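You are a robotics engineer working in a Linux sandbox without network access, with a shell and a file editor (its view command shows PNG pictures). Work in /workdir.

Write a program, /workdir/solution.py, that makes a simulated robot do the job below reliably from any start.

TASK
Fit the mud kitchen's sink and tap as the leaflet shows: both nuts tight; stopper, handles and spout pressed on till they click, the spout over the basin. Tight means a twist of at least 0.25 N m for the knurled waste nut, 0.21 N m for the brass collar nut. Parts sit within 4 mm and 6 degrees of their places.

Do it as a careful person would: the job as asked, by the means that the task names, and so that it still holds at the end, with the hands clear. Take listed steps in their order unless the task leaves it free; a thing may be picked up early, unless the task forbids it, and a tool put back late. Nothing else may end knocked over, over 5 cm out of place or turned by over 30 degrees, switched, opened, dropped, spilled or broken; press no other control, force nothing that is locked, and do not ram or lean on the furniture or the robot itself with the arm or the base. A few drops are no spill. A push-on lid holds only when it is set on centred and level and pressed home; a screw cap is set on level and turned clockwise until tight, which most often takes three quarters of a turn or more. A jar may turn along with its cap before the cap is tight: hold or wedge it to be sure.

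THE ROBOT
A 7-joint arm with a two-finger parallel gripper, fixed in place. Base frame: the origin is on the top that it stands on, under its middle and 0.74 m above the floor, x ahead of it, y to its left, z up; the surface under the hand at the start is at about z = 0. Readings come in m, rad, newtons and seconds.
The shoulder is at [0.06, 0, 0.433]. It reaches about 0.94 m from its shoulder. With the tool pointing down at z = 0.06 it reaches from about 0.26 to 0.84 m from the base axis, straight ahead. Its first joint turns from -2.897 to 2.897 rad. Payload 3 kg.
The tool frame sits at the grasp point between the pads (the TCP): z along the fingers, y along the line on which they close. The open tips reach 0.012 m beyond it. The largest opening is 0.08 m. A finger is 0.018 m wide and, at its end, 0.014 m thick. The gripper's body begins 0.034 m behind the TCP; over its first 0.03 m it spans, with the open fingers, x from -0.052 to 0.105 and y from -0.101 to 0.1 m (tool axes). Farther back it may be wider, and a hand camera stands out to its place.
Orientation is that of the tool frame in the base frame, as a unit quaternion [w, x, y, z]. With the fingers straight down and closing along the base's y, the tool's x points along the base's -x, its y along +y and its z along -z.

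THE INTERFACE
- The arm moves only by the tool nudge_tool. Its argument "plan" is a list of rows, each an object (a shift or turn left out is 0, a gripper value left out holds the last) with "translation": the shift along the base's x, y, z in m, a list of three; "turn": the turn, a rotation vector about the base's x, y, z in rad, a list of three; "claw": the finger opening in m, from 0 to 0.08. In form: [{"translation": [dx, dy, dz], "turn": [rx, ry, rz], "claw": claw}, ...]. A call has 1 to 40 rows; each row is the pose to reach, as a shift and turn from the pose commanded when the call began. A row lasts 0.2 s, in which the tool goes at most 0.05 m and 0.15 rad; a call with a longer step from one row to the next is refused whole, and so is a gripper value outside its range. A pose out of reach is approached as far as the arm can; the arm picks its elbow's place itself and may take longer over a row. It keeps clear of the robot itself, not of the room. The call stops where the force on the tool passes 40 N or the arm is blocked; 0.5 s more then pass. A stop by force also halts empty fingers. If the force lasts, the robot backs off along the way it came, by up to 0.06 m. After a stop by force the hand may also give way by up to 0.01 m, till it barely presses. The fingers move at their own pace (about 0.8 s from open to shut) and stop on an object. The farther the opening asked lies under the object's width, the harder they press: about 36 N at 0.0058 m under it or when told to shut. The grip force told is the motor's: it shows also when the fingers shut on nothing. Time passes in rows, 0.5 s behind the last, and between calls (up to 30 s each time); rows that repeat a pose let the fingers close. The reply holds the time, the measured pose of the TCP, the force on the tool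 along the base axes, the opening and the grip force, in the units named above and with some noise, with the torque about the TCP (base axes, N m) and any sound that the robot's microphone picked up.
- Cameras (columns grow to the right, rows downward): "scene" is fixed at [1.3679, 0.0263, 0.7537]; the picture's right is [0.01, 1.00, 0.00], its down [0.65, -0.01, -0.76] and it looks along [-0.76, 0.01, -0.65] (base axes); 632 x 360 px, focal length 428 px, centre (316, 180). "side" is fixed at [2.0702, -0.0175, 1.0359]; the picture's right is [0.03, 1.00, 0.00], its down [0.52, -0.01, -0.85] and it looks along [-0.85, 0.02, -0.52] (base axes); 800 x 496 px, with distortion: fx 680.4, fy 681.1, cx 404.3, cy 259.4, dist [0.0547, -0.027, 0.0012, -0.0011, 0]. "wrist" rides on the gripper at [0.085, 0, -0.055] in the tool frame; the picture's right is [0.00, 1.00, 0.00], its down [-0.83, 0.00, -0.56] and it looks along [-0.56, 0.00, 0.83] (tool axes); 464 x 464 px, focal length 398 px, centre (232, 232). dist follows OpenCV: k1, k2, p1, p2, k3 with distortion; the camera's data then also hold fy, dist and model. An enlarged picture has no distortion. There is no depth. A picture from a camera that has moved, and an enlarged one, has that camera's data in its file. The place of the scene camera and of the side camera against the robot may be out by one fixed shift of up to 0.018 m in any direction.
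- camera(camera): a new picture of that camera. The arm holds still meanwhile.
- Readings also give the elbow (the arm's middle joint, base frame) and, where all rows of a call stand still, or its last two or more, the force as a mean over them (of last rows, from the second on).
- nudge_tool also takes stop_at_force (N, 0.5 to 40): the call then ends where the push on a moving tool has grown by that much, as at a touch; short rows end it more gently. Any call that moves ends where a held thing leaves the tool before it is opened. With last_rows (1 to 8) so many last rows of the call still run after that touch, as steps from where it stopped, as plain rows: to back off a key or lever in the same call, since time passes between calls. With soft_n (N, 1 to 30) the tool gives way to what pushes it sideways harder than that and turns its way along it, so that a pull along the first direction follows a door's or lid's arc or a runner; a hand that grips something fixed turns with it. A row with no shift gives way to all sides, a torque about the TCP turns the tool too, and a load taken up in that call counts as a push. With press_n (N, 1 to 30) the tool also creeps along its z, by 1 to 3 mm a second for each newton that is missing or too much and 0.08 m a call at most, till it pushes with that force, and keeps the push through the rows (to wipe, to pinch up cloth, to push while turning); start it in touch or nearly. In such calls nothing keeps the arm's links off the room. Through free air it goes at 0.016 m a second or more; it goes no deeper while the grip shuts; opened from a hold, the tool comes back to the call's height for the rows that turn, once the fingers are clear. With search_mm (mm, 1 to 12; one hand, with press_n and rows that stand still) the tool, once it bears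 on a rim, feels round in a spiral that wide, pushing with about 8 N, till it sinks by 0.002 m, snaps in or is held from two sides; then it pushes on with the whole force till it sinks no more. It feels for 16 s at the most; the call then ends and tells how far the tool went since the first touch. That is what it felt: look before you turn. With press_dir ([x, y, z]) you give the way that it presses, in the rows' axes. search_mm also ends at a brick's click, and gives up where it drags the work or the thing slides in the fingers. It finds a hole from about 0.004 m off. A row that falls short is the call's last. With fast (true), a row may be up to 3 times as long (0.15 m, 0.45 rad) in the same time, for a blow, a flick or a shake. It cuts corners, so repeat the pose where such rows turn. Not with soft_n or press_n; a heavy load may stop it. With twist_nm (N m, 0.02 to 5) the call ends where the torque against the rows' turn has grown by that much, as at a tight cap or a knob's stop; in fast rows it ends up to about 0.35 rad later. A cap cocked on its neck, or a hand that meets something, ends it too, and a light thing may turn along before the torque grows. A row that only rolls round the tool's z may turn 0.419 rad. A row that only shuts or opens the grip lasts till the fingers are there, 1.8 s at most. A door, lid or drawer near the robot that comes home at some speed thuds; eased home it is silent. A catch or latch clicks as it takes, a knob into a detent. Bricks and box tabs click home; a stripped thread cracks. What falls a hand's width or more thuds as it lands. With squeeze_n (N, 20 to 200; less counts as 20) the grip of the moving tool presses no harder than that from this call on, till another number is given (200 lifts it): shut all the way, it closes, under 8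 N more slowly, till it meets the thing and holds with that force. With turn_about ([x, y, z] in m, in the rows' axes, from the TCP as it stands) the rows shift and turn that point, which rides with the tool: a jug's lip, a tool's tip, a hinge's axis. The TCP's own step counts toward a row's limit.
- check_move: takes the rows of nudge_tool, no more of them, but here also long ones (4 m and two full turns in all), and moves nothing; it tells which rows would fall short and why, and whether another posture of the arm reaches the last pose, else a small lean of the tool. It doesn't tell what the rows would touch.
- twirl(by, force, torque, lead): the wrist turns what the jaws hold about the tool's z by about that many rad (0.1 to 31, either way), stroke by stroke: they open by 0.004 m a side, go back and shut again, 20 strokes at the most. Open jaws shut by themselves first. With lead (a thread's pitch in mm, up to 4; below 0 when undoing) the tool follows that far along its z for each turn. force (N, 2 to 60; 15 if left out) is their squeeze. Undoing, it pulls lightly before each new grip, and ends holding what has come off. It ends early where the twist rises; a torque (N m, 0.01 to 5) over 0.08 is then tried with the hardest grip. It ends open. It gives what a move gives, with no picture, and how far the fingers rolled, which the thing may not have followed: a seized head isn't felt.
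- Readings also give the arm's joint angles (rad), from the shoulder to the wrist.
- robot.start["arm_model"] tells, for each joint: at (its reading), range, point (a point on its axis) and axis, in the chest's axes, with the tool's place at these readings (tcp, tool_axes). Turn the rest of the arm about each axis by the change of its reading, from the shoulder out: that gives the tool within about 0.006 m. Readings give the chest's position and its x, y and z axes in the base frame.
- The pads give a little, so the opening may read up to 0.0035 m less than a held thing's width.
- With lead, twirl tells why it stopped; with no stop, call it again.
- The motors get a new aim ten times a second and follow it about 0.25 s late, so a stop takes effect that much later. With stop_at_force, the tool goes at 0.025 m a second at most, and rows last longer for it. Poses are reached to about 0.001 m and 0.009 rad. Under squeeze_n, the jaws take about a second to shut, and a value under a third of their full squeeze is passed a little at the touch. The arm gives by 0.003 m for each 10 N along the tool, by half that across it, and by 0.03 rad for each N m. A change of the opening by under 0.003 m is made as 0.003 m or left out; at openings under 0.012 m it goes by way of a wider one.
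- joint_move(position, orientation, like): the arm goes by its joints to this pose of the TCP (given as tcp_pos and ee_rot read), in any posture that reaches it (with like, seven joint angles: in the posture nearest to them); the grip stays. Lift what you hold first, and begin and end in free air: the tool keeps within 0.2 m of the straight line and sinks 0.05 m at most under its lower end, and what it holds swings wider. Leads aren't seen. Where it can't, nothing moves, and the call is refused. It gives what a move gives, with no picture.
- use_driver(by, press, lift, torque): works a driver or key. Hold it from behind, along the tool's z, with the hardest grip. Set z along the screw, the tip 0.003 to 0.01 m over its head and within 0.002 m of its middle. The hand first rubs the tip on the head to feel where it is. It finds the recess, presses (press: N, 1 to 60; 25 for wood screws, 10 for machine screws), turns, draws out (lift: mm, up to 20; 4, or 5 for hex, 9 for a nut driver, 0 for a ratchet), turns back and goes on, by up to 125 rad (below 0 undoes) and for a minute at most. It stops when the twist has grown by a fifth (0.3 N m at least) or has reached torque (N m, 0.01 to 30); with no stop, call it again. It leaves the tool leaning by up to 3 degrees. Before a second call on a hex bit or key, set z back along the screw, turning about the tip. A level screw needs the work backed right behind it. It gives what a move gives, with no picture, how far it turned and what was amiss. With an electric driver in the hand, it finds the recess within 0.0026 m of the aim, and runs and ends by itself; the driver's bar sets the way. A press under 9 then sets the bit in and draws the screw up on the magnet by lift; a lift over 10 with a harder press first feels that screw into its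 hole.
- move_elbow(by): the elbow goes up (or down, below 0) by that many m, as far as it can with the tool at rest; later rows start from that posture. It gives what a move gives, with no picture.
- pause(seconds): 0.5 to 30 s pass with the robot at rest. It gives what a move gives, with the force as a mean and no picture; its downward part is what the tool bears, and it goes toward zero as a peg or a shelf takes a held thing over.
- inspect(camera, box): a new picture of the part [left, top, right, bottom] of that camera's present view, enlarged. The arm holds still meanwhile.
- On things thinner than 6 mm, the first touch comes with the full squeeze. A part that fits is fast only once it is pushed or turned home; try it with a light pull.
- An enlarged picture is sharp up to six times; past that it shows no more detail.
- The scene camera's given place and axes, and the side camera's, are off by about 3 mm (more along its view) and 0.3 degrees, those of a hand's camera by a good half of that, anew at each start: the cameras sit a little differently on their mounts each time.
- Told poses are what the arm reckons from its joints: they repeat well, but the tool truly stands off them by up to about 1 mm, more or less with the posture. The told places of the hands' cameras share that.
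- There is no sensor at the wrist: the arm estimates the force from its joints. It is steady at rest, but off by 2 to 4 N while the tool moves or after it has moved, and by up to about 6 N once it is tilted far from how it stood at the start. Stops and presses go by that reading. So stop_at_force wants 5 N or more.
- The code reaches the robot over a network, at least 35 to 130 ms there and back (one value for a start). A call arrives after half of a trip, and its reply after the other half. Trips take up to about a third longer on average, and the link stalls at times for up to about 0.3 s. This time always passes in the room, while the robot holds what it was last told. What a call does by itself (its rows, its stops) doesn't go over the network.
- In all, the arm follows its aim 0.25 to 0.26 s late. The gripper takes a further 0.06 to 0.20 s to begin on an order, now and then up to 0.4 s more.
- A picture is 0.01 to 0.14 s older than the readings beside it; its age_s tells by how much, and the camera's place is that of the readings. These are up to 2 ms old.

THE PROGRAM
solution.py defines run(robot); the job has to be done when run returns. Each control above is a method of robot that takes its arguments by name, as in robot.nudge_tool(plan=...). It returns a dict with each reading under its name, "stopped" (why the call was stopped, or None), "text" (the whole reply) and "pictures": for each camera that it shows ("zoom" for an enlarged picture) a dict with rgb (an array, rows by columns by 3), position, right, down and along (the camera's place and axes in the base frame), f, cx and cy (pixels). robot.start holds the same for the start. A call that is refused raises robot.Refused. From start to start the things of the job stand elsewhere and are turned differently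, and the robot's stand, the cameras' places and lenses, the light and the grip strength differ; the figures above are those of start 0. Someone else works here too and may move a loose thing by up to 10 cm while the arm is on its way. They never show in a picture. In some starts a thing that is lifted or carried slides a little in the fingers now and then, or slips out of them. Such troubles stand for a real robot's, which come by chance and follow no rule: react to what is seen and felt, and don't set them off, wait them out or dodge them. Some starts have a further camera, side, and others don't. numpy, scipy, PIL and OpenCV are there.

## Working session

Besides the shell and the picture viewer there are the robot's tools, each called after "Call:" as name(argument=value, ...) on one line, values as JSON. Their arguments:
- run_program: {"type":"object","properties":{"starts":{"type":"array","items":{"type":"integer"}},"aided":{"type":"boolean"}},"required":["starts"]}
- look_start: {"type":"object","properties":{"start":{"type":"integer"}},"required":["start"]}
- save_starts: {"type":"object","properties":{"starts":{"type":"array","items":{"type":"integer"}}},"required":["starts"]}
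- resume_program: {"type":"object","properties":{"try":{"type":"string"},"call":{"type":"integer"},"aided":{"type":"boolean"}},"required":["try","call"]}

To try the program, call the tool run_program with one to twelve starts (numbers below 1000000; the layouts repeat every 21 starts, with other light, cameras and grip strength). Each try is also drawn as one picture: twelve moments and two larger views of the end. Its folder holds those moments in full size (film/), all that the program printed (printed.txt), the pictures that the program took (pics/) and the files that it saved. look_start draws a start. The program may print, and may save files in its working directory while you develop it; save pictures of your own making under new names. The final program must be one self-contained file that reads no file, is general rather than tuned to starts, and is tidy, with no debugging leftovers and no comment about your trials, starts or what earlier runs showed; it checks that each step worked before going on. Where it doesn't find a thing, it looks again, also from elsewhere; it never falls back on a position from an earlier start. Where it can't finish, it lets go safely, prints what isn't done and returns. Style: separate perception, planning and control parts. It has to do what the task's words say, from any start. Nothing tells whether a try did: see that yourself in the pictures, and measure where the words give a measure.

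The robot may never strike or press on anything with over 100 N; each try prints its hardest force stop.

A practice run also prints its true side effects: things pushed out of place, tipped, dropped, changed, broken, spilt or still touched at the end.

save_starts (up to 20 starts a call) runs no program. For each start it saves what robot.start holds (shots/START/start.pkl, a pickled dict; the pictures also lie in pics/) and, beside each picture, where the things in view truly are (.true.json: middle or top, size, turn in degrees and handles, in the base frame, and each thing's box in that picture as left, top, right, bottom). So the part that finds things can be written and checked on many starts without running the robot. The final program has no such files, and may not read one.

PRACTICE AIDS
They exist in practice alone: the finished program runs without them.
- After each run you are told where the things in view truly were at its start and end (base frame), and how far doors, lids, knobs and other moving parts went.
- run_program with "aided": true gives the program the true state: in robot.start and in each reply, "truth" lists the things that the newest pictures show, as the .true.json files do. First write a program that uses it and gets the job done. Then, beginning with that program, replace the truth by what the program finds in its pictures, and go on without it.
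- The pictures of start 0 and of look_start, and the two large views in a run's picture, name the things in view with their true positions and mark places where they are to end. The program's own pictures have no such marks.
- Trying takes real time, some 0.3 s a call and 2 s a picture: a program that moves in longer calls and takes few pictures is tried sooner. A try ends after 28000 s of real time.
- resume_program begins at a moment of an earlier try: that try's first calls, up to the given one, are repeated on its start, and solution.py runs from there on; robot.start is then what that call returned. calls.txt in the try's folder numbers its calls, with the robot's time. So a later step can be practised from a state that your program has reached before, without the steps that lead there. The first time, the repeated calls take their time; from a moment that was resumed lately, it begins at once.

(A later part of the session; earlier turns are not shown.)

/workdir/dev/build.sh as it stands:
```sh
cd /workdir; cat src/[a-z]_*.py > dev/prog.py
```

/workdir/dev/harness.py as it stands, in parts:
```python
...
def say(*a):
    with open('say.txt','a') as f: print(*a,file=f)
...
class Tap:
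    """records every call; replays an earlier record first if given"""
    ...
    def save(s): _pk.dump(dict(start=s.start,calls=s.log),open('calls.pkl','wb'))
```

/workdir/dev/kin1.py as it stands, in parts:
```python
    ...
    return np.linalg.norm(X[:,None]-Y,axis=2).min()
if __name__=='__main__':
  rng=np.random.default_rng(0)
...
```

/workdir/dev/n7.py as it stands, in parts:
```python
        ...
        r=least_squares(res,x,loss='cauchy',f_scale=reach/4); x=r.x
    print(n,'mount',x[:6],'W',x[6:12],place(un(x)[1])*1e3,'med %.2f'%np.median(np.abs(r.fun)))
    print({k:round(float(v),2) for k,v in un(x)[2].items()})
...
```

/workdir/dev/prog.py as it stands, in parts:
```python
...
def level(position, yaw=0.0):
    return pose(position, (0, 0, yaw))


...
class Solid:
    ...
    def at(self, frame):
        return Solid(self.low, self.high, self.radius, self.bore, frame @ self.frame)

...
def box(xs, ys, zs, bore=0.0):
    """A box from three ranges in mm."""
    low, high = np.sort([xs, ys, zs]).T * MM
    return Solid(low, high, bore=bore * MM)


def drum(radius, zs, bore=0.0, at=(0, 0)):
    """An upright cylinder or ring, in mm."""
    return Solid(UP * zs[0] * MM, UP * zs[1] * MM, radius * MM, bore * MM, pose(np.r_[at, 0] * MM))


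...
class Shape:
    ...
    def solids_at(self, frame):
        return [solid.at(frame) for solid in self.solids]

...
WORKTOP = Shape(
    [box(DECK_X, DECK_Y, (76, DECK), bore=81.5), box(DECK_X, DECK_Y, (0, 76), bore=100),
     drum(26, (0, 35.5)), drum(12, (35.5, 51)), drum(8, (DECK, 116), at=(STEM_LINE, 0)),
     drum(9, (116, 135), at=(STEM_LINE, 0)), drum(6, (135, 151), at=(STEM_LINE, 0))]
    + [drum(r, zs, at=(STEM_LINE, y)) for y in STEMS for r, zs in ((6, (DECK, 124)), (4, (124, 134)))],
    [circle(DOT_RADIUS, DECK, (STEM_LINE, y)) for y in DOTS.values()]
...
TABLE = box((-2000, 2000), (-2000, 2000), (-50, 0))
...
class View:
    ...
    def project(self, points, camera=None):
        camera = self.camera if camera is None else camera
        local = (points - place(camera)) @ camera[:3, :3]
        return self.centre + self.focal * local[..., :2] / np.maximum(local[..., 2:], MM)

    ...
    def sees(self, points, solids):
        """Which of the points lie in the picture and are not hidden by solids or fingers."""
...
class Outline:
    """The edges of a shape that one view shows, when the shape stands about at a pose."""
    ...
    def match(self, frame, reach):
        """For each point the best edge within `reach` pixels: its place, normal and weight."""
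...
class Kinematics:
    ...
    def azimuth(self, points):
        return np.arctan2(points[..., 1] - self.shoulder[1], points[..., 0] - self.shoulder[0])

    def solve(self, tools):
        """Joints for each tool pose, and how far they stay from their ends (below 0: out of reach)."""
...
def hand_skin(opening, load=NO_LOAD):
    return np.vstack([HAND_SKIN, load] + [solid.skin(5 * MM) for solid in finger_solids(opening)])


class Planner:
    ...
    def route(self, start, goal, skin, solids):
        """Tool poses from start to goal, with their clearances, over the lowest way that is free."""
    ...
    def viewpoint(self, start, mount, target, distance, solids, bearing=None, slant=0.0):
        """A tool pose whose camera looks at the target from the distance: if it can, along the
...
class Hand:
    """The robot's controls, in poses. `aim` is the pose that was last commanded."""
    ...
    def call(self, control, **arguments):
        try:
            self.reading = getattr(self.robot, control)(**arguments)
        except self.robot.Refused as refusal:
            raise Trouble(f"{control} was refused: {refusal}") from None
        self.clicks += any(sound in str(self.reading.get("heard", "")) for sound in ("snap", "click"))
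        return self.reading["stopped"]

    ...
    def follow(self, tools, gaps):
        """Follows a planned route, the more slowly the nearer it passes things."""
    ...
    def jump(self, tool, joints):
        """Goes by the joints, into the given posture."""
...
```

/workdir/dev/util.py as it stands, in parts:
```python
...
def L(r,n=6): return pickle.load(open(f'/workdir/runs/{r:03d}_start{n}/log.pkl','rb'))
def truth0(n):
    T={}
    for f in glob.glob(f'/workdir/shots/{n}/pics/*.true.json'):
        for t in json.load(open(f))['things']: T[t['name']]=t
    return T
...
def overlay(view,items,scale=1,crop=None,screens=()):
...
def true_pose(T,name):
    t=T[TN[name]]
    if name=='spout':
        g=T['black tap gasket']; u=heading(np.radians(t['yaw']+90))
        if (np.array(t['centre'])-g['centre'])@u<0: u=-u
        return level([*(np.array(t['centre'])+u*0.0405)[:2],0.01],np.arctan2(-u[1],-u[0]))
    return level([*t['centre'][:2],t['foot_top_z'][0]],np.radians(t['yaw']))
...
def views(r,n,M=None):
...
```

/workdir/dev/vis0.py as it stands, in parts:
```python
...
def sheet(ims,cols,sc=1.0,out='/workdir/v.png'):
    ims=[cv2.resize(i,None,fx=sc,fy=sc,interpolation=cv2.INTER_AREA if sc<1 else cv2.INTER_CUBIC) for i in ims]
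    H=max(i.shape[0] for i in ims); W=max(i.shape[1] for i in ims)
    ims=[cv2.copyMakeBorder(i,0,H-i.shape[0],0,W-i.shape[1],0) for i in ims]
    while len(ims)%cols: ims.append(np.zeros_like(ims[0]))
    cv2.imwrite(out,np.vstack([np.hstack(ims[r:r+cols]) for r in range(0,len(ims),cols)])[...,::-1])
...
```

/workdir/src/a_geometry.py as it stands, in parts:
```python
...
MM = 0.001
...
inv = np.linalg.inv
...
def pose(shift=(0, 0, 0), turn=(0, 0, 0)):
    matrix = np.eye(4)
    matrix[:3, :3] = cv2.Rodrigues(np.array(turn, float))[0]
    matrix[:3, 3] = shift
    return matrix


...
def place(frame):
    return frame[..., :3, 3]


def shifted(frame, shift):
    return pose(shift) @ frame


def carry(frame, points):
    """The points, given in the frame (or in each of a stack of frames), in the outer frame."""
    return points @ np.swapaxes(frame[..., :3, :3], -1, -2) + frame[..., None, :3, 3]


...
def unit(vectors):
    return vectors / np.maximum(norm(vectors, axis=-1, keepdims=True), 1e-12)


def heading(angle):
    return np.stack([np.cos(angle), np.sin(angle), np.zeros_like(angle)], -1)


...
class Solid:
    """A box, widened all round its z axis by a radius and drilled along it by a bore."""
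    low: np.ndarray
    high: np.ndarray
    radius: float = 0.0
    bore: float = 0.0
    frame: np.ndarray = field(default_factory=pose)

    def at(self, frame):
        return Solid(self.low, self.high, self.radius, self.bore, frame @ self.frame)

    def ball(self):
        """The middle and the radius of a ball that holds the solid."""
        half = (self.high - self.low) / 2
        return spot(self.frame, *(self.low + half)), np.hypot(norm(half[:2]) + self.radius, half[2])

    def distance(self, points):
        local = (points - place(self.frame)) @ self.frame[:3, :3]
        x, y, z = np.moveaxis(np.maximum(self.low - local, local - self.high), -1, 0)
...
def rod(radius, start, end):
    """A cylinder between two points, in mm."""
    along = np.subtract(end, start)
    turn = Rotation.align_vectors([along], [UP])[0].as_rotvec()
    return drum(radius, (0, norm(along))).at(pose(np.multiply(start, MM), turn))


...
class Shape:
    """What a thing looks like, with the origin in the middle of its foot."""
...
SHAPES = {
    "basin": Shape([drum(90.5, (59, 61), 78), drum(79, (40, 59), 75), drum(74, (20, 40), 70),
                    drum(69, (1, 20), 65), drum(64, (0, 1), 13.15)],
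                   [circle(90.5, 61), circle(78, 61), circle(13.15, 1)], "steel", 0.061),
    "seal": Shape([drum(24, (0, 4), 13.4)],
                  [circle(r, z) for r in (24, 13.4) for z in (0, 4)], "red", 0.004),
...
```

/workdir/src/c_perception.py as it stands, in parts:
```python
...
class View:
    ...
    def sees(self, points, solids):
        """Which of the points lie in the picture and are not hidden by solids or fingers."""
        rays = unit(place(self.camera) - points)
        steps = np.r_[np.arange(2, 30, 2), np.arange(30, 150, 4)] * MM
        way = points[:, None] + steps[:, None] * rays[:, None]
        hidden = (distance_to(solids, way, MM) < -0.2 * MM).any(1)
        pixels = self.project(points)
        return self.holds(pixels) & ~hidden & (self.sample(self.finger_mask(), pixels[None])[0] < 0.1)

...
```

View /workdir/v.png

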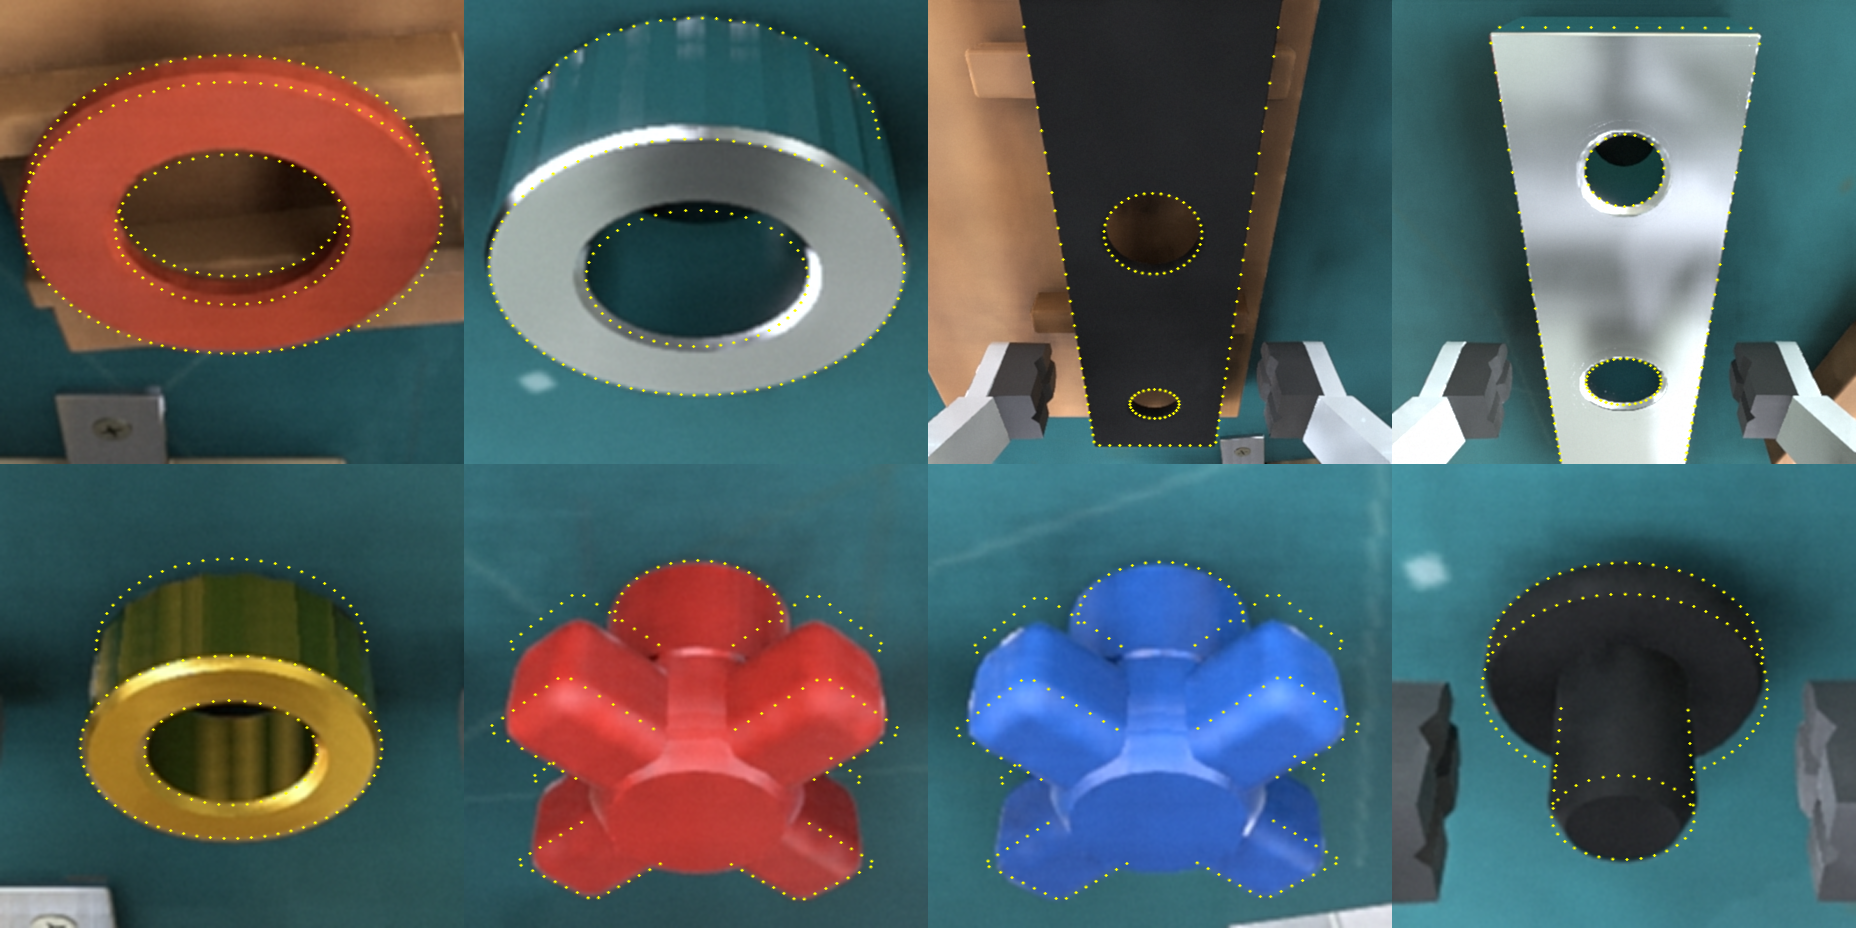

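```bash
cd /workdir; cat > dev/e2.py <<'E'
def run(robot):
    tap=Tap(robot); h=Hand(tap); pl=Planner(tap.start); h.mount=np.load('/workdir/dev/mount0.npy'); W=np.load('/workdir/dev/W0.npy')
    solids=WORKTOP.solids_at(W)+[TABLE,box((-100,70),(-220,220),(0,270)).at(level((0.343,-0.255,0),np.radians(56))),drum(95,(0,62),at=(781,-140)),drum(60,(0,130),at=(149,230))]
    def travel(g):
        h.follow(*pl.route(h.aim,g,hand_skin(0.08),solids))
        if abs(h.reading['joint angles'][2])>0.25: h.jump(g,pl.arm.solve([g])[0][0])
    try:
        for P,half,dist in [((.438,.324,.013),.03,.22),((.462,.253,.007),.024,.22),((.345,.259,.015),.09,.24),((.149,.23,.07),.085,.27),((.585,-.215,.018),.05,.22),((.656,-.338,.009),.03,.22),((.641,-.425,.015),.026,.22),((.781,-.14,.04),.11,.28)]:
          for b,sl in ((0,0.0),(0,0.8),(120,0.8),(240,0.8)):
            P=np.array(P)
            try:
                g=pl.viewpoint(h.aim,h.mount,P,dist,solids,pl.arm.azimuth(P)+np.radians(b),sl); travel(g)
            except Trouble as e: say('trouble',e); continue
            h.call('pause',seconds=0.5); k=int(half*398/dist)
            tap.inspect(camera='wrist',box=[232-k,232-k,232+k,232+k])
    finally: tap.save()
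E
cat dev/prog.py dev/harness.py dev/e2.py > solution.py
```

```text
(no output)
```

Call:
run_program(starts=[0])

```text
start 0: the program ran to its end; ended at 290 s after 130 calls; force stops 0; side effects: none; picture: runs/030_start0/film.png
truly, at the start (base frame, m): small steel basin middle [0.781, -0.14, 0.031], turned 110.0 degrees; red waste seal middle [0.585, -0.215, 0.018], turned 102.0 degrees; black tap gasket middle [0.225, 0.234, 0.023], turned 144.0 degrees; chrome tap bridge middle [0.345, 0.259, 0.01], turned 130.0 degrees; knurled waste nut middle [0.656, -0.338, 0.009], turned 125.0 degrees; black sink stopper middle [0.641, -0.425, 0.015], turned 119.0 degrees; brass collar nut middle [0.462, 0.253, 0.007], turned 104.0 degrees; red tap handle middle [0.438, 0.324, 0.013], turned 130.0 degrees; blue tap handle middle [0.285, 0.379, 0.013], turned 152.0 degrees; swan neck spout middle [0.149, 0.23, 0.069], turned 54.0 degrees; tap parts board middle [0.197, 0.229, 0.015], turned 144.0 degrees
truly, at the end (base frame, m): small steel basin middle [0.781, -0.14, 0.031], turned 110.0 degrees; red waste seal middle [0.585, -0.215, 0.018], turned 102.0 degrees; black tap gasket middle [0.225, 0.234, 0.023], turned 144.0 degrees; chrome tap bridge middle [0.345, 0.259, 0.01], turned 130.0 degrees; knurled waste nut middle [0.656, -0.338, 0.009], turned 125.0 degrees; black sink stopper middle [0.641, -0.425, 0.015], turned 119.0 degrees; brass collar nut middle [0.462, 0.253, 0.007], turned 104.0 degrees; red tap handle middle [0.438, 0.324, 0.013], turned 130.0 degrees; blue tap handle middle [0.285, 0.379, 0.013], turned 152.0 degrees; swan neck spout middle [0.149, 0.23, 0.069], turned 54.0 degrees; ribbed seal rest middle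 [0.585, -0.215, 0.008], turned 102.0 degrees
```

```bash
cd /workdir; grep -v nudge runs/030_start0/say.txt | cut -c1-150 | head -8; grep -c joint runs/030_start0/say.txt; grep "trouble\|reach\|REF" runs/030_start0/say.txt; cd dev; python - <<'E'
from util import *
V=views(30,0); print(len(V))
sheet([v.rgb for v in V],8,0.5)
E
```

```text
   8 joint 0  t15 [498.6 303.4 128.5] F [-1.8, -0.8, -1.0] w 0.08 q3 0.04 q5 0.26
   16 joint 0  t33 [494.9 272.8 132.5] F [-1.7, -0.2, -1.9] w 0.08 q3 0.01 q5 -0.00
   20 joint 0  t41 [399.2 241.6 122.4] F [1.5, 0.7, 0.2] w 0.08 q3 0.01 q5 -1.48
   25 joint 0  t54 [497.3 234.5 131.8] F [-0.4, -2.0, -1.5] w 0.08 q3 0.00 q5 0.01
   30 joint 0  t66 [484.1 312.8 122.1] F [0.0, -0.8, -0.6] w 0.08 q3 0.05 q5 -0.23
   35 joint 0  t78 [374.2 283.7 160.9] F [-2.0, 0.2, -2.2] w 0.08 q3 0.02 q5 -0.01
   39 joint 0  t84 [312.4 188.  143.9] F [0.3, 0.6, 1.2] w 0.08 q3 -0.02 q5 1.98
   53 joint 0  t111 [276.3 233.3 197.1] F [-2.0, 0.6, 0.9] w 0.08 q3 -0.40 q5 0.41
21
32
```

View /workdir/v.png

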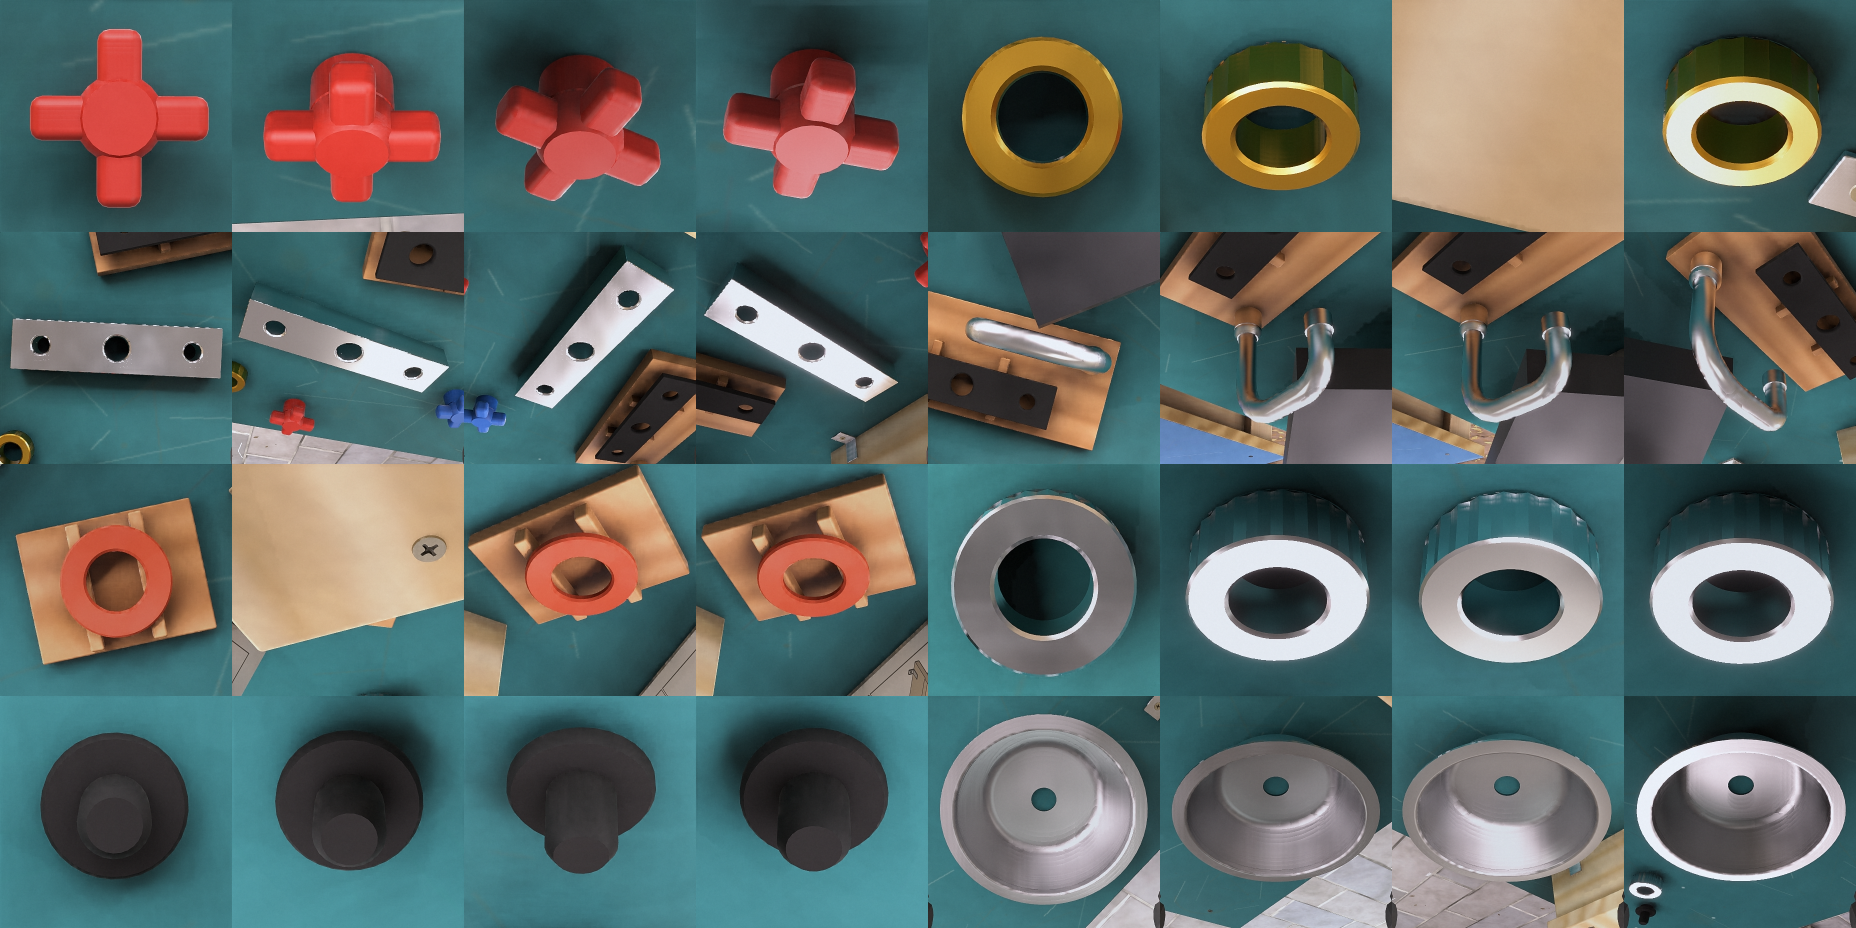

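```bash
cd /workdir; python - <<'E'
s=open('src/a_geometry.py').read()
s=s.replace('''    """A box, widened all round its z axis by a radius and drilled along it by a bore."""
    low: np.ndarray
    high: np.ndarray
    radius: float = 0.0
    bore: float = 0.0
    frame: np.ndarray = field(default_factory=pose)

    def at(self, frame):
        return Solid(self.low, self.high, self.radius, self.bore, frame @ self.frame)
''','''    """A box, widened all round its z axis by a radius and drilled along it by a bore."""
    low: np.ndarray
    high: np.ndarray
    radius: float = 0.0
    bore: float = 0.0
    frame: np.ndarray = field(default_factory=pose)

    def at(self, frame):
        return Solid(self.low, self.high, self.radius, self.bore, frame @ self.frame)
''')
open('src/a_geometry.py','w').write(s)
E
cd dev; cat > n8.py <<'E'
from util import *
import prog
def circ(r,z,at=(0,0),n=60):
    a=np.linspace(0,2*np.pi,n,endpoint=False); return np.c_[(r*heading(a)+(*at,z))*MM,heading(a+np.pi/2),0*a]
def ln(a,b,tube=0,n=12):
    a=np.array(a,float); d=np.array(b)-a; return np.array([[*(a+d*(i+.5)/n)*MM,*unit(d),tube*MM] for i in range(n)])
def pfit(Vs,T,build,g0,solids,free6,reaches=(14,8,5,4,3,3),fixed={}):
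    names=list(g0); nv=len(Vs); x=np.r_[np.zeros(6),list(g0.values()),np.zeros(2*nv)]; ng=len(names)
    def un(x): return T@pose(x[:3]*MM*free6[:3],x[3:6]*0.01*free6[3:]),dict(zip(names,x[6:6+ng])),x[6+ng:].reshape(-1,2)
    def pts(g,F,v):
        rows=np.vstack(build(g)); side=rows[:,6:]*unit(np.cross(rows[:,3:6],rows[:,:3]-place(inv(F)@v.camera))); both=rows[:,6]>0
        return np.vstack([rows[:,:3]+side,(rows[:,:3]-side)[both]]),np.vstack([rows[:,3:6],rows[both,3:6]])
    for reach in reaches:
        F,g,off=un(x); obs=[]
        for v,o2 in zip(Vs,off):
            P,Wy=pts(g,F,v); seen=v.sees(carry(F,P),[s.at(F) for s in solids(g)])
            o=Outline.__new__(Outline); o.view=v; o.points=P[seen]; o.ways=Wy[seen]
            obs.append((v,seen,*o.match(shifted(F,v.camera[:3,:2]@o2*MM),reach)))
        def res(x):
            F,g,off=un(x)
            return np.concatenate([((v.project(carry(shifted(F,v.camera[:3,:2]@o2*MM),pts(g,F,v)[0][seen]))-t)*nn).sum(1)*w for (v,seen,t,nn,w),o2 in zip(obs,off)]+[np.repeat(off.ravel(),4)*2,x[:6]*1e-3,(x[6:6+ng]-list(g0.values()))*0.3])
        r=least_squares(res,x,loss='cauchy',f_scale=reach/3); x=r.x
    F,g,off=un(x); print('  pos',place(F)*1e3,x[3:6],'off',off.ravel(),'med %.2f'%np.median(np.abs(r.fun))); print('  ',{k:round(float(v),2) for k,v in g.items()})
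    return [overlay(v,[(Shape(solids(g),build(g)),shifted(F,v.camera[:3,:2]@o2*MM))]) for v,o2 in zip(Vs,off)],F
if __name__=='__main__':
    V=views(30,0,np.load('mount0.npy')); T=truth0(0); ims=[]
    XY=np.array([1,1,0,0,0,0.])
    def ring(g): return [circ(g['r1'],g['h']),circ(g['r2'],g['z2']),circ(g['i1'],g['h']),circ(g['i2'],g['z3']),circ(g['r3'],g['z0'])]
    def rs(g): return [drum(g['r2']-.3,(g['z0'],g['z2']),g['i2']+.2),drum(g['r1']-.2,(0.5,g['h']-.1),g['i1']+.2)]
    print('collar'); ims+=pfit([V[4],V[5],V[7]],shifted(true_pose(T,'collar nut'),(0,0,0)),ring,dict(h=13,r1=14.6,r2=15.5,z2=12,i1=10.1,i2=9.1,z3=12,r3=15.5,z0=1),rs,XY)[0][:2]
    print('nut'); ims+=pfit(V[20:24],true_pose(T,'waste nut'),ring,dict(h=18,r1=21.7,r2=22.5,z2=17,i1=13.3,i2=12.3,z3=17,r3=22.5,z0=1),rs,XY)[0][:2]
    print('seal'); ims+=pfit([V[16],V[18],V[19]],true_pose(T,'seal'),lambda g:[circ(g['r'],g['h']),circ(g['r'],g['z0']),circ(g['i'],g['h']),circ(g['i'],g['z0'])],dict(r=24,h=4,z0=0,i=13.3),lambda g:[drum(g['r'],(g['z0'],g['h']),g['i'])],XY)[0][1:2]
    print('stopper'); ims+=pfit(V[24:28],true_pose(T,'stopper'),lambda g:[circ(g['r1'],g['z1']),circ(g['r2'],g['z2']),circ(g['k'],g['kz']),circ(g['t'],g['tz']),ln((0,0,14),(0,0,25),g['k2'])],dict(r1=17,z1=8,r2=16.5,z2=11,k=7.5,kz=26.5,t=5.5,tz=29,k2=7.5),lambda g:[drum(g['r2']-.2,(g['z1'],g['z2'])),drum(g['k']-.3,(11,g['kz']))],XY)[0][1:3]
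    print('basin'); ims+=pfit(V[28:32],true_pose(T,'basin'),lambda g:[circ(g['r'],g['h']),circ(g['i'],g['iz']),circ(g['o'],g['oz'])],dict(r=90.5,h=61,i=78,iz=61,o=13.15,oz=1),lambda g:[drum(88,(57,59),81)],XY,(6,4,3,2,2))[0][1:2]
    sheet(ims,4,1)
E
python n8.py
```

```text
collar
  pos [462.38 253.19   0.  ] [-0. -0.  0.] off [-0.03 -0.03  0.24  0.14  0.32 -0.02] med 0.16
   {'h': 13.09, 'r1': 15.2, 'r2': 16.02, 'z2': 12.27, 'i1': 10.25, 'i2': 9.24, 'z3': 12.03, 'r3': 16.07, 'z0': 1.11}
nut
  pos [ 656.1 -337.7    0. ] [-0. -0. -0.] off [-0.25 -0.07  0.23  0.1   0.14  0.07  0.19 -0.19] med 0.21
   {'h': 18.05, 'r1': 22.21, 'r2': 23.02, 'z2': 17.25, 'i1': 13.34, 'i2': 12.34, 'z3': 16.98, 'r3': 22.65, 'z0': 0.94}
seal
  pos [ 585.5  -215.54   16.  ] [-0.  0. -0.] off [ 0.37  0.08  0.05 -0.13  0.25  0.09] med 0.32
   {'r': 24.04, 'h': 3.5, 'z0': 1.37, 'i': 12.91}
stopper
  pos [ 640.78 -425.25    0.  ] [ 0.  0. -0.] off [-0.08 -0.02  0.21  0.02  0.02 -0.05  0.22  0.  ] med 0.22
   {'r1': 17.04, 'z1': 9.45, 'r2': 17.01, 'z2': 9.56, 'k': 8.01, 'kz': 26.18, 't': 5.99, 'tz': 29.22, 'k2': 8.04}
basin
  pos [ 781.75 -140.      0.  ] [ 0. -0.  0.] off [-0.02 -0.23 -0.23  0.31  0.18 -0.02  0.61 -0.01] med 0.14
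   {'r': 91.04, 'h': 60.13, 'i': 79.06, 'iz': 58.34, 'o': 13.35, 'oz': 2.58}
```

View /workdir/v.png

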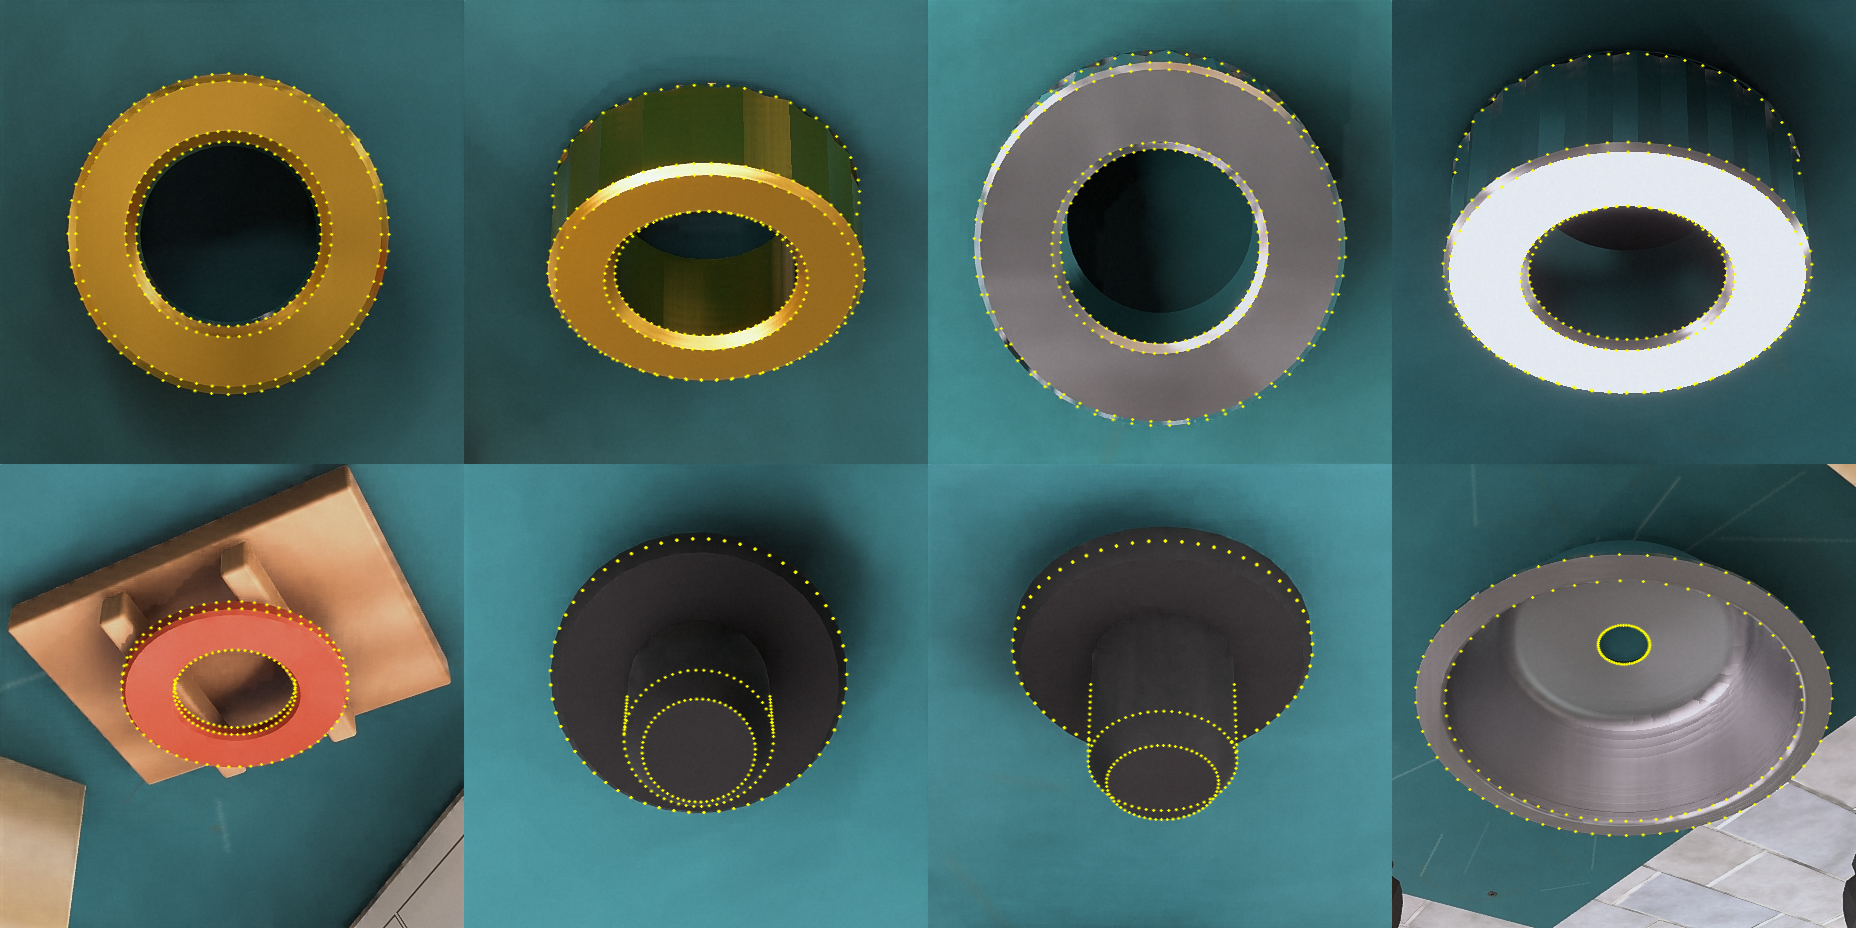

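```bash
cd /workdir/dev; cat > n9.py <<'E'
from n8 import *
V=views(30,0,np.load('mount0.npy')); T=truth0(0); ims=[]
XYY=np.array([1,1,0,0,0,1.])
def hb(g):
    E=[circ(g['hub'],g['hz'],n=40),circ(g['top'],g['tz'],n=40)]
    e=g['e']; w=g['w']-e; Lx=g['L']-e; z0=g['z0']+e; z1=g['z1']-e
    for k in range(4):
        R=pose(turn=(0,0,k*np.pi/2))[:3,:3]
        segs=[((11,s*w,z),(Lx,s*w,z)) for s in(-1,1) for z in (z0,z1)]+[((Lx,-w,z),(Lx,w,z)) for z in (z0,z1)]+[((Lx,s*w,z0),(Lx,s*w,z1)) for s in (-1,1)]
        E+=[ln(R@a,R@b,e,5) for a,b in segs]
    return E
def hs(g):
    e=g['e']; c=0.3*e+0.1
    S=[drum(g['hub']-.3,(0,11)),drum(9.2,(11,24)),drum(g['top']-.3,(24,g['tz']-.2))]
    for k in range(2):
        R=pose(turn=(0,0,k*np.pi/2))
        S+=[box((-g['L']+c,g['L']-c),(-g['w']+c,g['w']-c),(g['z0']+c,g['z1']-c)).at(R)]
    return S
print('handle'); ims+=pfit(V[0:4],true_pose(T,'red handle'),hb,dict(hub=10,hz=0.3,top=8,tz=26,e=2.5,w=5.5,L=22,z0=13,z1=24),hs,XYY,(10,6,4,3,3))[0]
def bb(g): return [ln((sx*g['L'],-g['w'],g['h']),(sx*g['L'],g['w'],g['h'])) for sx in(-1,1)]+[ln((-g['L'],sy*g['w'],g['h']),(g['L'],sy*g['w'],g['h']),n=40) for sy in(-1,1)]+[circ(r,z,(x,0),24) for x,rr in ((-g['p'],g['s']),(0,g['c']),(g['p'],g['s'])) for r,z in ((rr,g['h']-g['ch']),(rr+g['ch'],g['h']))]
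print('bridge'); ims+=pfit(V[8:12],true_pose(T,'bridge'),bb,dict(L=80,w=19,h=20,p=58,s=6.7,c=9.4,ch=1),lambda g:SHAPES['bridge'].solids,XYY,(4,3,2,2))[0][1:2]
def sb(g):
    b=np.linspace(0,np.pi/2,5); rise=[(g['b']*(1-np.cos(a)),0,g['H']-g['b']+g['b']*np.sin(a)) for a in b]
    path=[(0,0,32)]+rise+[(g['D']-x,y,z) for x,y,z in rise[::-1]]+[(g['D'],0,g['nz'])]
    return [ln(a,b,g['t'],14 if i==0 else 5) for i,(a,b) in enumerate(zip(path,path[1:]))]+[ln((0,0,1),(0,0,17),g['s'],8),circ(g['s'],0,n=40),circ(g['s'],g['sz'],n=40),circ(g['s2'],g['s2z'],n=40),circ(g['n'],g['nz'],(g['D'],0),30),circ(g['n'],g['n0'],(g['D'],0),30),ln((g['D'],0,56),(g['D'],0,64),g['n'],4)]
def ss(g):
    b=np.linspace(0,np.pi/2,5); rise=[(g['b']*(1-np.cos(a)),0,g['H']-g['b']+g['b']*np.sin(a)) for a in b]
    path=[(0,0,18)]+rise+[(g['D']-x,y,z) for x,y,z in rise[::-1]]+[(g['D'],0,g['nz'])]
    return [rod(g['t']-.4,a,b) for a,b in zip(path,path[1:])]+[drum(g['s']-.3,(0,g['sz'])),drum(g['n']-.3,(g['n0'],g['nz']),at=(g['D'],0))]
g0=dict(b=32,H=106,D=84,nz=66,t=7.5,s=12,sz=19,s2=9.5,s2z=27,n=9,n0=54)
print('spout'); r=pfit(V[12:16],true_pose(T,'spout')@pose((0.002,0,0)),sb,g0,ss,np.array([1,1,0,1,1,1.]),(10,8,6,4,3,3)); ims+=r[0][1:]
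sheet(ims,4,1)
E
python n9.py
```

```text
handle
  pos [437.85 324.56   0.  ] [-0.   -0.    0.93] off [-0.    0.21  0.05  0.11 -0.05 -0.17  0.18 -0.12] med 0.24
   {'hub': 11.16, 'hz': 1.0, 'top': 8.99, 'tz': 26.13, 'e': 2.05, 'w': 5.54, 'L': 22.01, 'z0': 15.02, 'z1': 24.58}
bridge
  pos [345.17 259.07   0.  ] [ 0.  -0.  -0.3] off [-0.02 -0.13  0.08 -0.02 -0.22 -0.32 -0.22  0.05] med 0.25
   {'L': 79.85, 'w': 19.01, 'h': 20.06, 'p': 57.97, 's': 6.76, 'c': 9.68, 'ch': 1.13}
spout
  pos [114.4 255.   10. ] [0.18 3.08 0.09] off [-1.45 -0.08 -0.26  0.81 -0.45  0.89  0.17  0.64] med 0.57
   {'b': 34.94, 'H': 106.82, 'D': 84.93, 'nz': 71.88, 't': 7.83, 's': 11.77, 'sz': 19.34, 's2': 8.24, 's2z': 27.44, 'n': 9.37, 'n0': 59.88}
```

View /workdir/v.png

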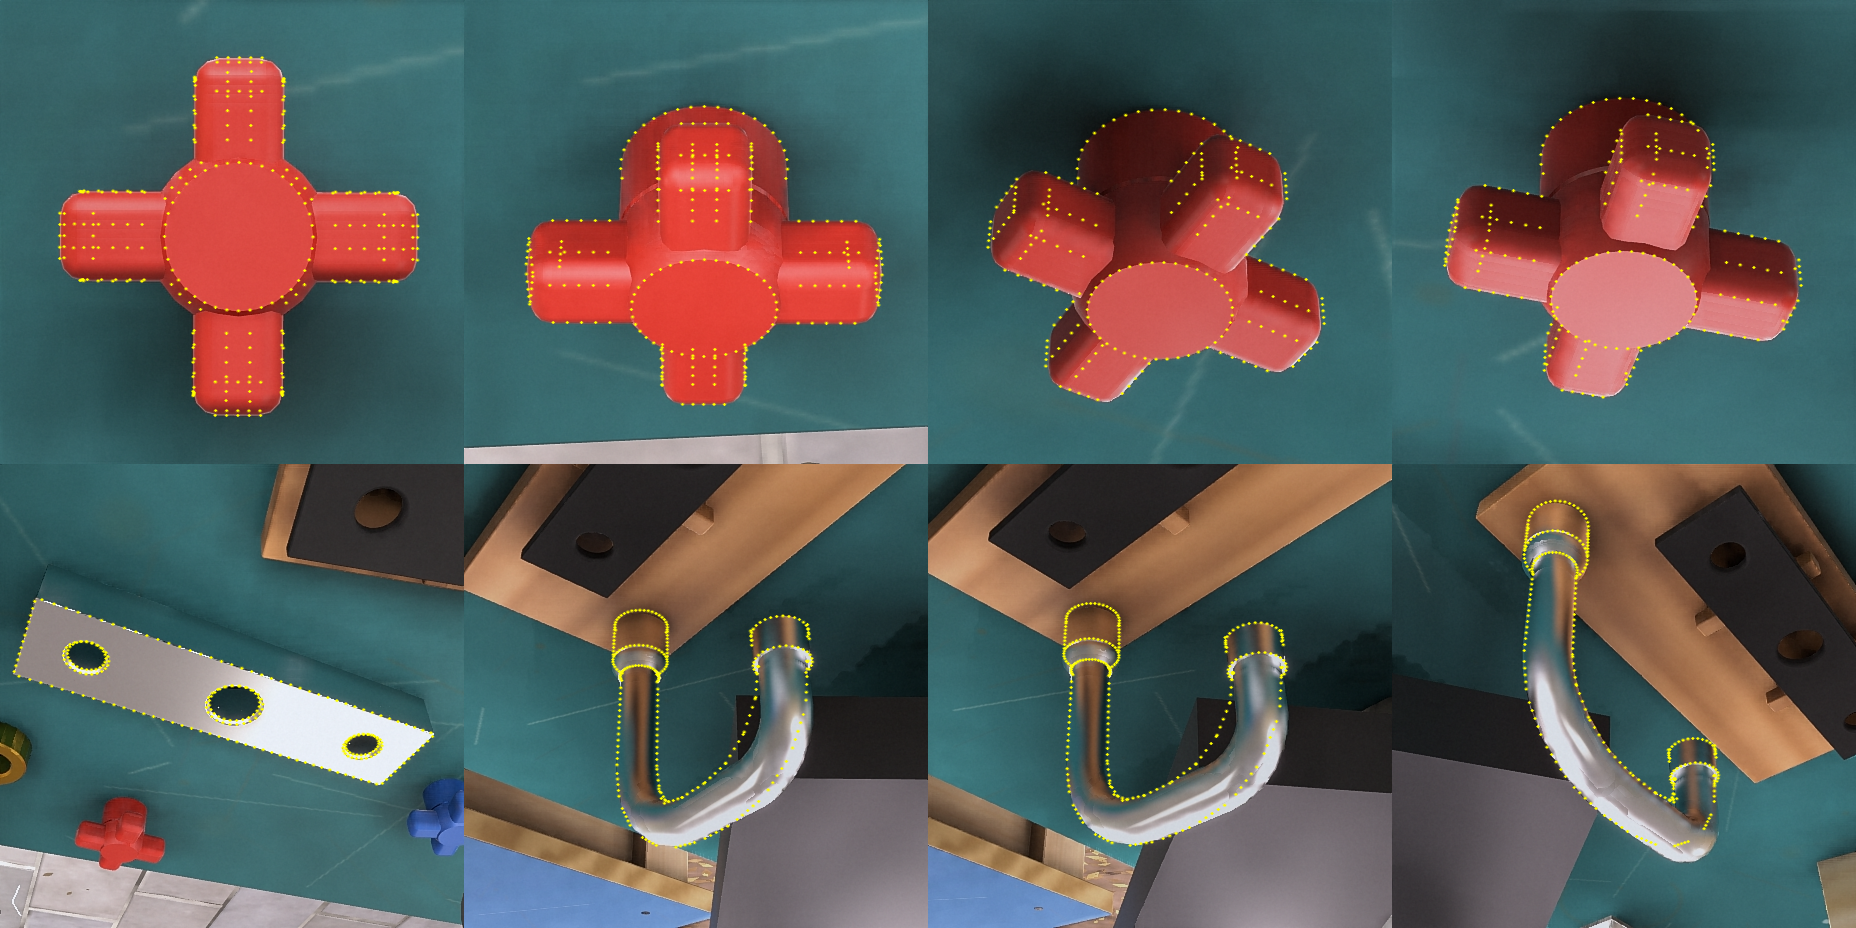

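```bash
cd /workdir; sed -i 's/steps = np.r_\[np.arange(2, 30, 2), np.arange(30, 150, 4)\] \* MM/steps = np.r_[0.5, np.arange(2, 30, 2), np.arange(30, 150, 4)] * MM/' src/c_perception.py; sh dev/build.sh; cd dev; cat > n10.py <<'E'
from n8 import *
V=views(30,0,np.load('mount0.npy')); T=truth0(0); ims=[]
import util
def path(g,z0):
    b=np.linspace(0,np.pi/2,6); rise=[(g['b']*(1-np.cos(a)),0,g['H']-g['b']+g['b']*np.sin(a)) for a in b]
    fall=[(g['D']-g['b2']*(1-np.cos(a)),0,g['H']-g['b2']+g['b2']*np.sin(a)) for a in b[::-1]]
    return [(0,0,z0)]+rise+fall+[(g['D'],0,g['nz'])]
def sb(g):
    p=path(g,32)
    return [ln(a,b,g['t'],14 if i==0 else 4) for i,(a,b) in enumerate(zip(p,p[1:]))]+[ln((0,0,1),(0,0,17),g['s'],8),circ(g['s'],0,n=40),circ(g['s'],g['sz'],n=40),circ(g['s2'],g['s2z'],n=40),circ(g['n'],g['nz'],(g['D'],0),30),circ(g['n'],g['n0'],(g['D'],0),30),ln((g['D'],0,61),(g['D'],0,69),g['n'],4)]
def ss(g):
    p=path(g,18)
    return [rod(g['t']-.4,a,b) for a,b in zip(p,p[1:])]+[drum(g['s']-.3,(0,g['sz'])),drum(g['n']-.3,(g['n0'],g['nz']),at=(g['D'],0))]
g0=dict(b=30,b2=28,H=108.5,D=85.5,nz=72,t=7.5,s=12,sz=19.5,s2=8.5,s2z=27,n=9.4,n0=60)
r=pfit(V[12:16],true_pose(T,'spout')@pose((-0.002,0,0.0004),(0,0.03,0)),sb,g0,ss,np.array([1,1,0,1,1,1.]),(8,6,4,3,3)); ims+=r[0]
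r=pfit([util.V(L(6)[i]) for i in (4,5,6)],true_pose(truth0(6),'spout')@pose((-0.002,0,0.0004),(0,0.03,0)),sb,g0,ss,np.array([1,1,0,1,1,1.]),(8,6,4,3,3)); ims+=r[0]
sheet(ims,4,1)
E
python n10.py
```

```text
  pos [114.04 255.44  10.42] [ 0.13 -0.17  0.1 ] off [-0.01  0.08 -0.06  2.08 -0.15  2.25  0.03  1.99] med 0.33
   {'b': 37.34, 'b2': 18.51, 'H': 104.78, 'D': 85.63, 'nz': 69.63, 't': 7.99, 's': 12.15, 'sz': 17.36, 's2': 7.8, 's2z': 24.83, 'n': 9.35, 'n0': 57.62}
  pos [257.78  53.1   10.43] [-0.07  0.05 -0.42] off [ 0.1   0.04 -0.13  0.14 -0.06 -0.05] med 0.42
   {'b': 37.02, 'b2': 18.1, 'H': 106.96, 'D': 84.92, 'nz': 71.78, 't': 7.94, 's': 11.88, 'sz': 19.21, 's2': 9.25, 's2z': 28.81, 'n': 9.25, 'n0': 59.82}
```

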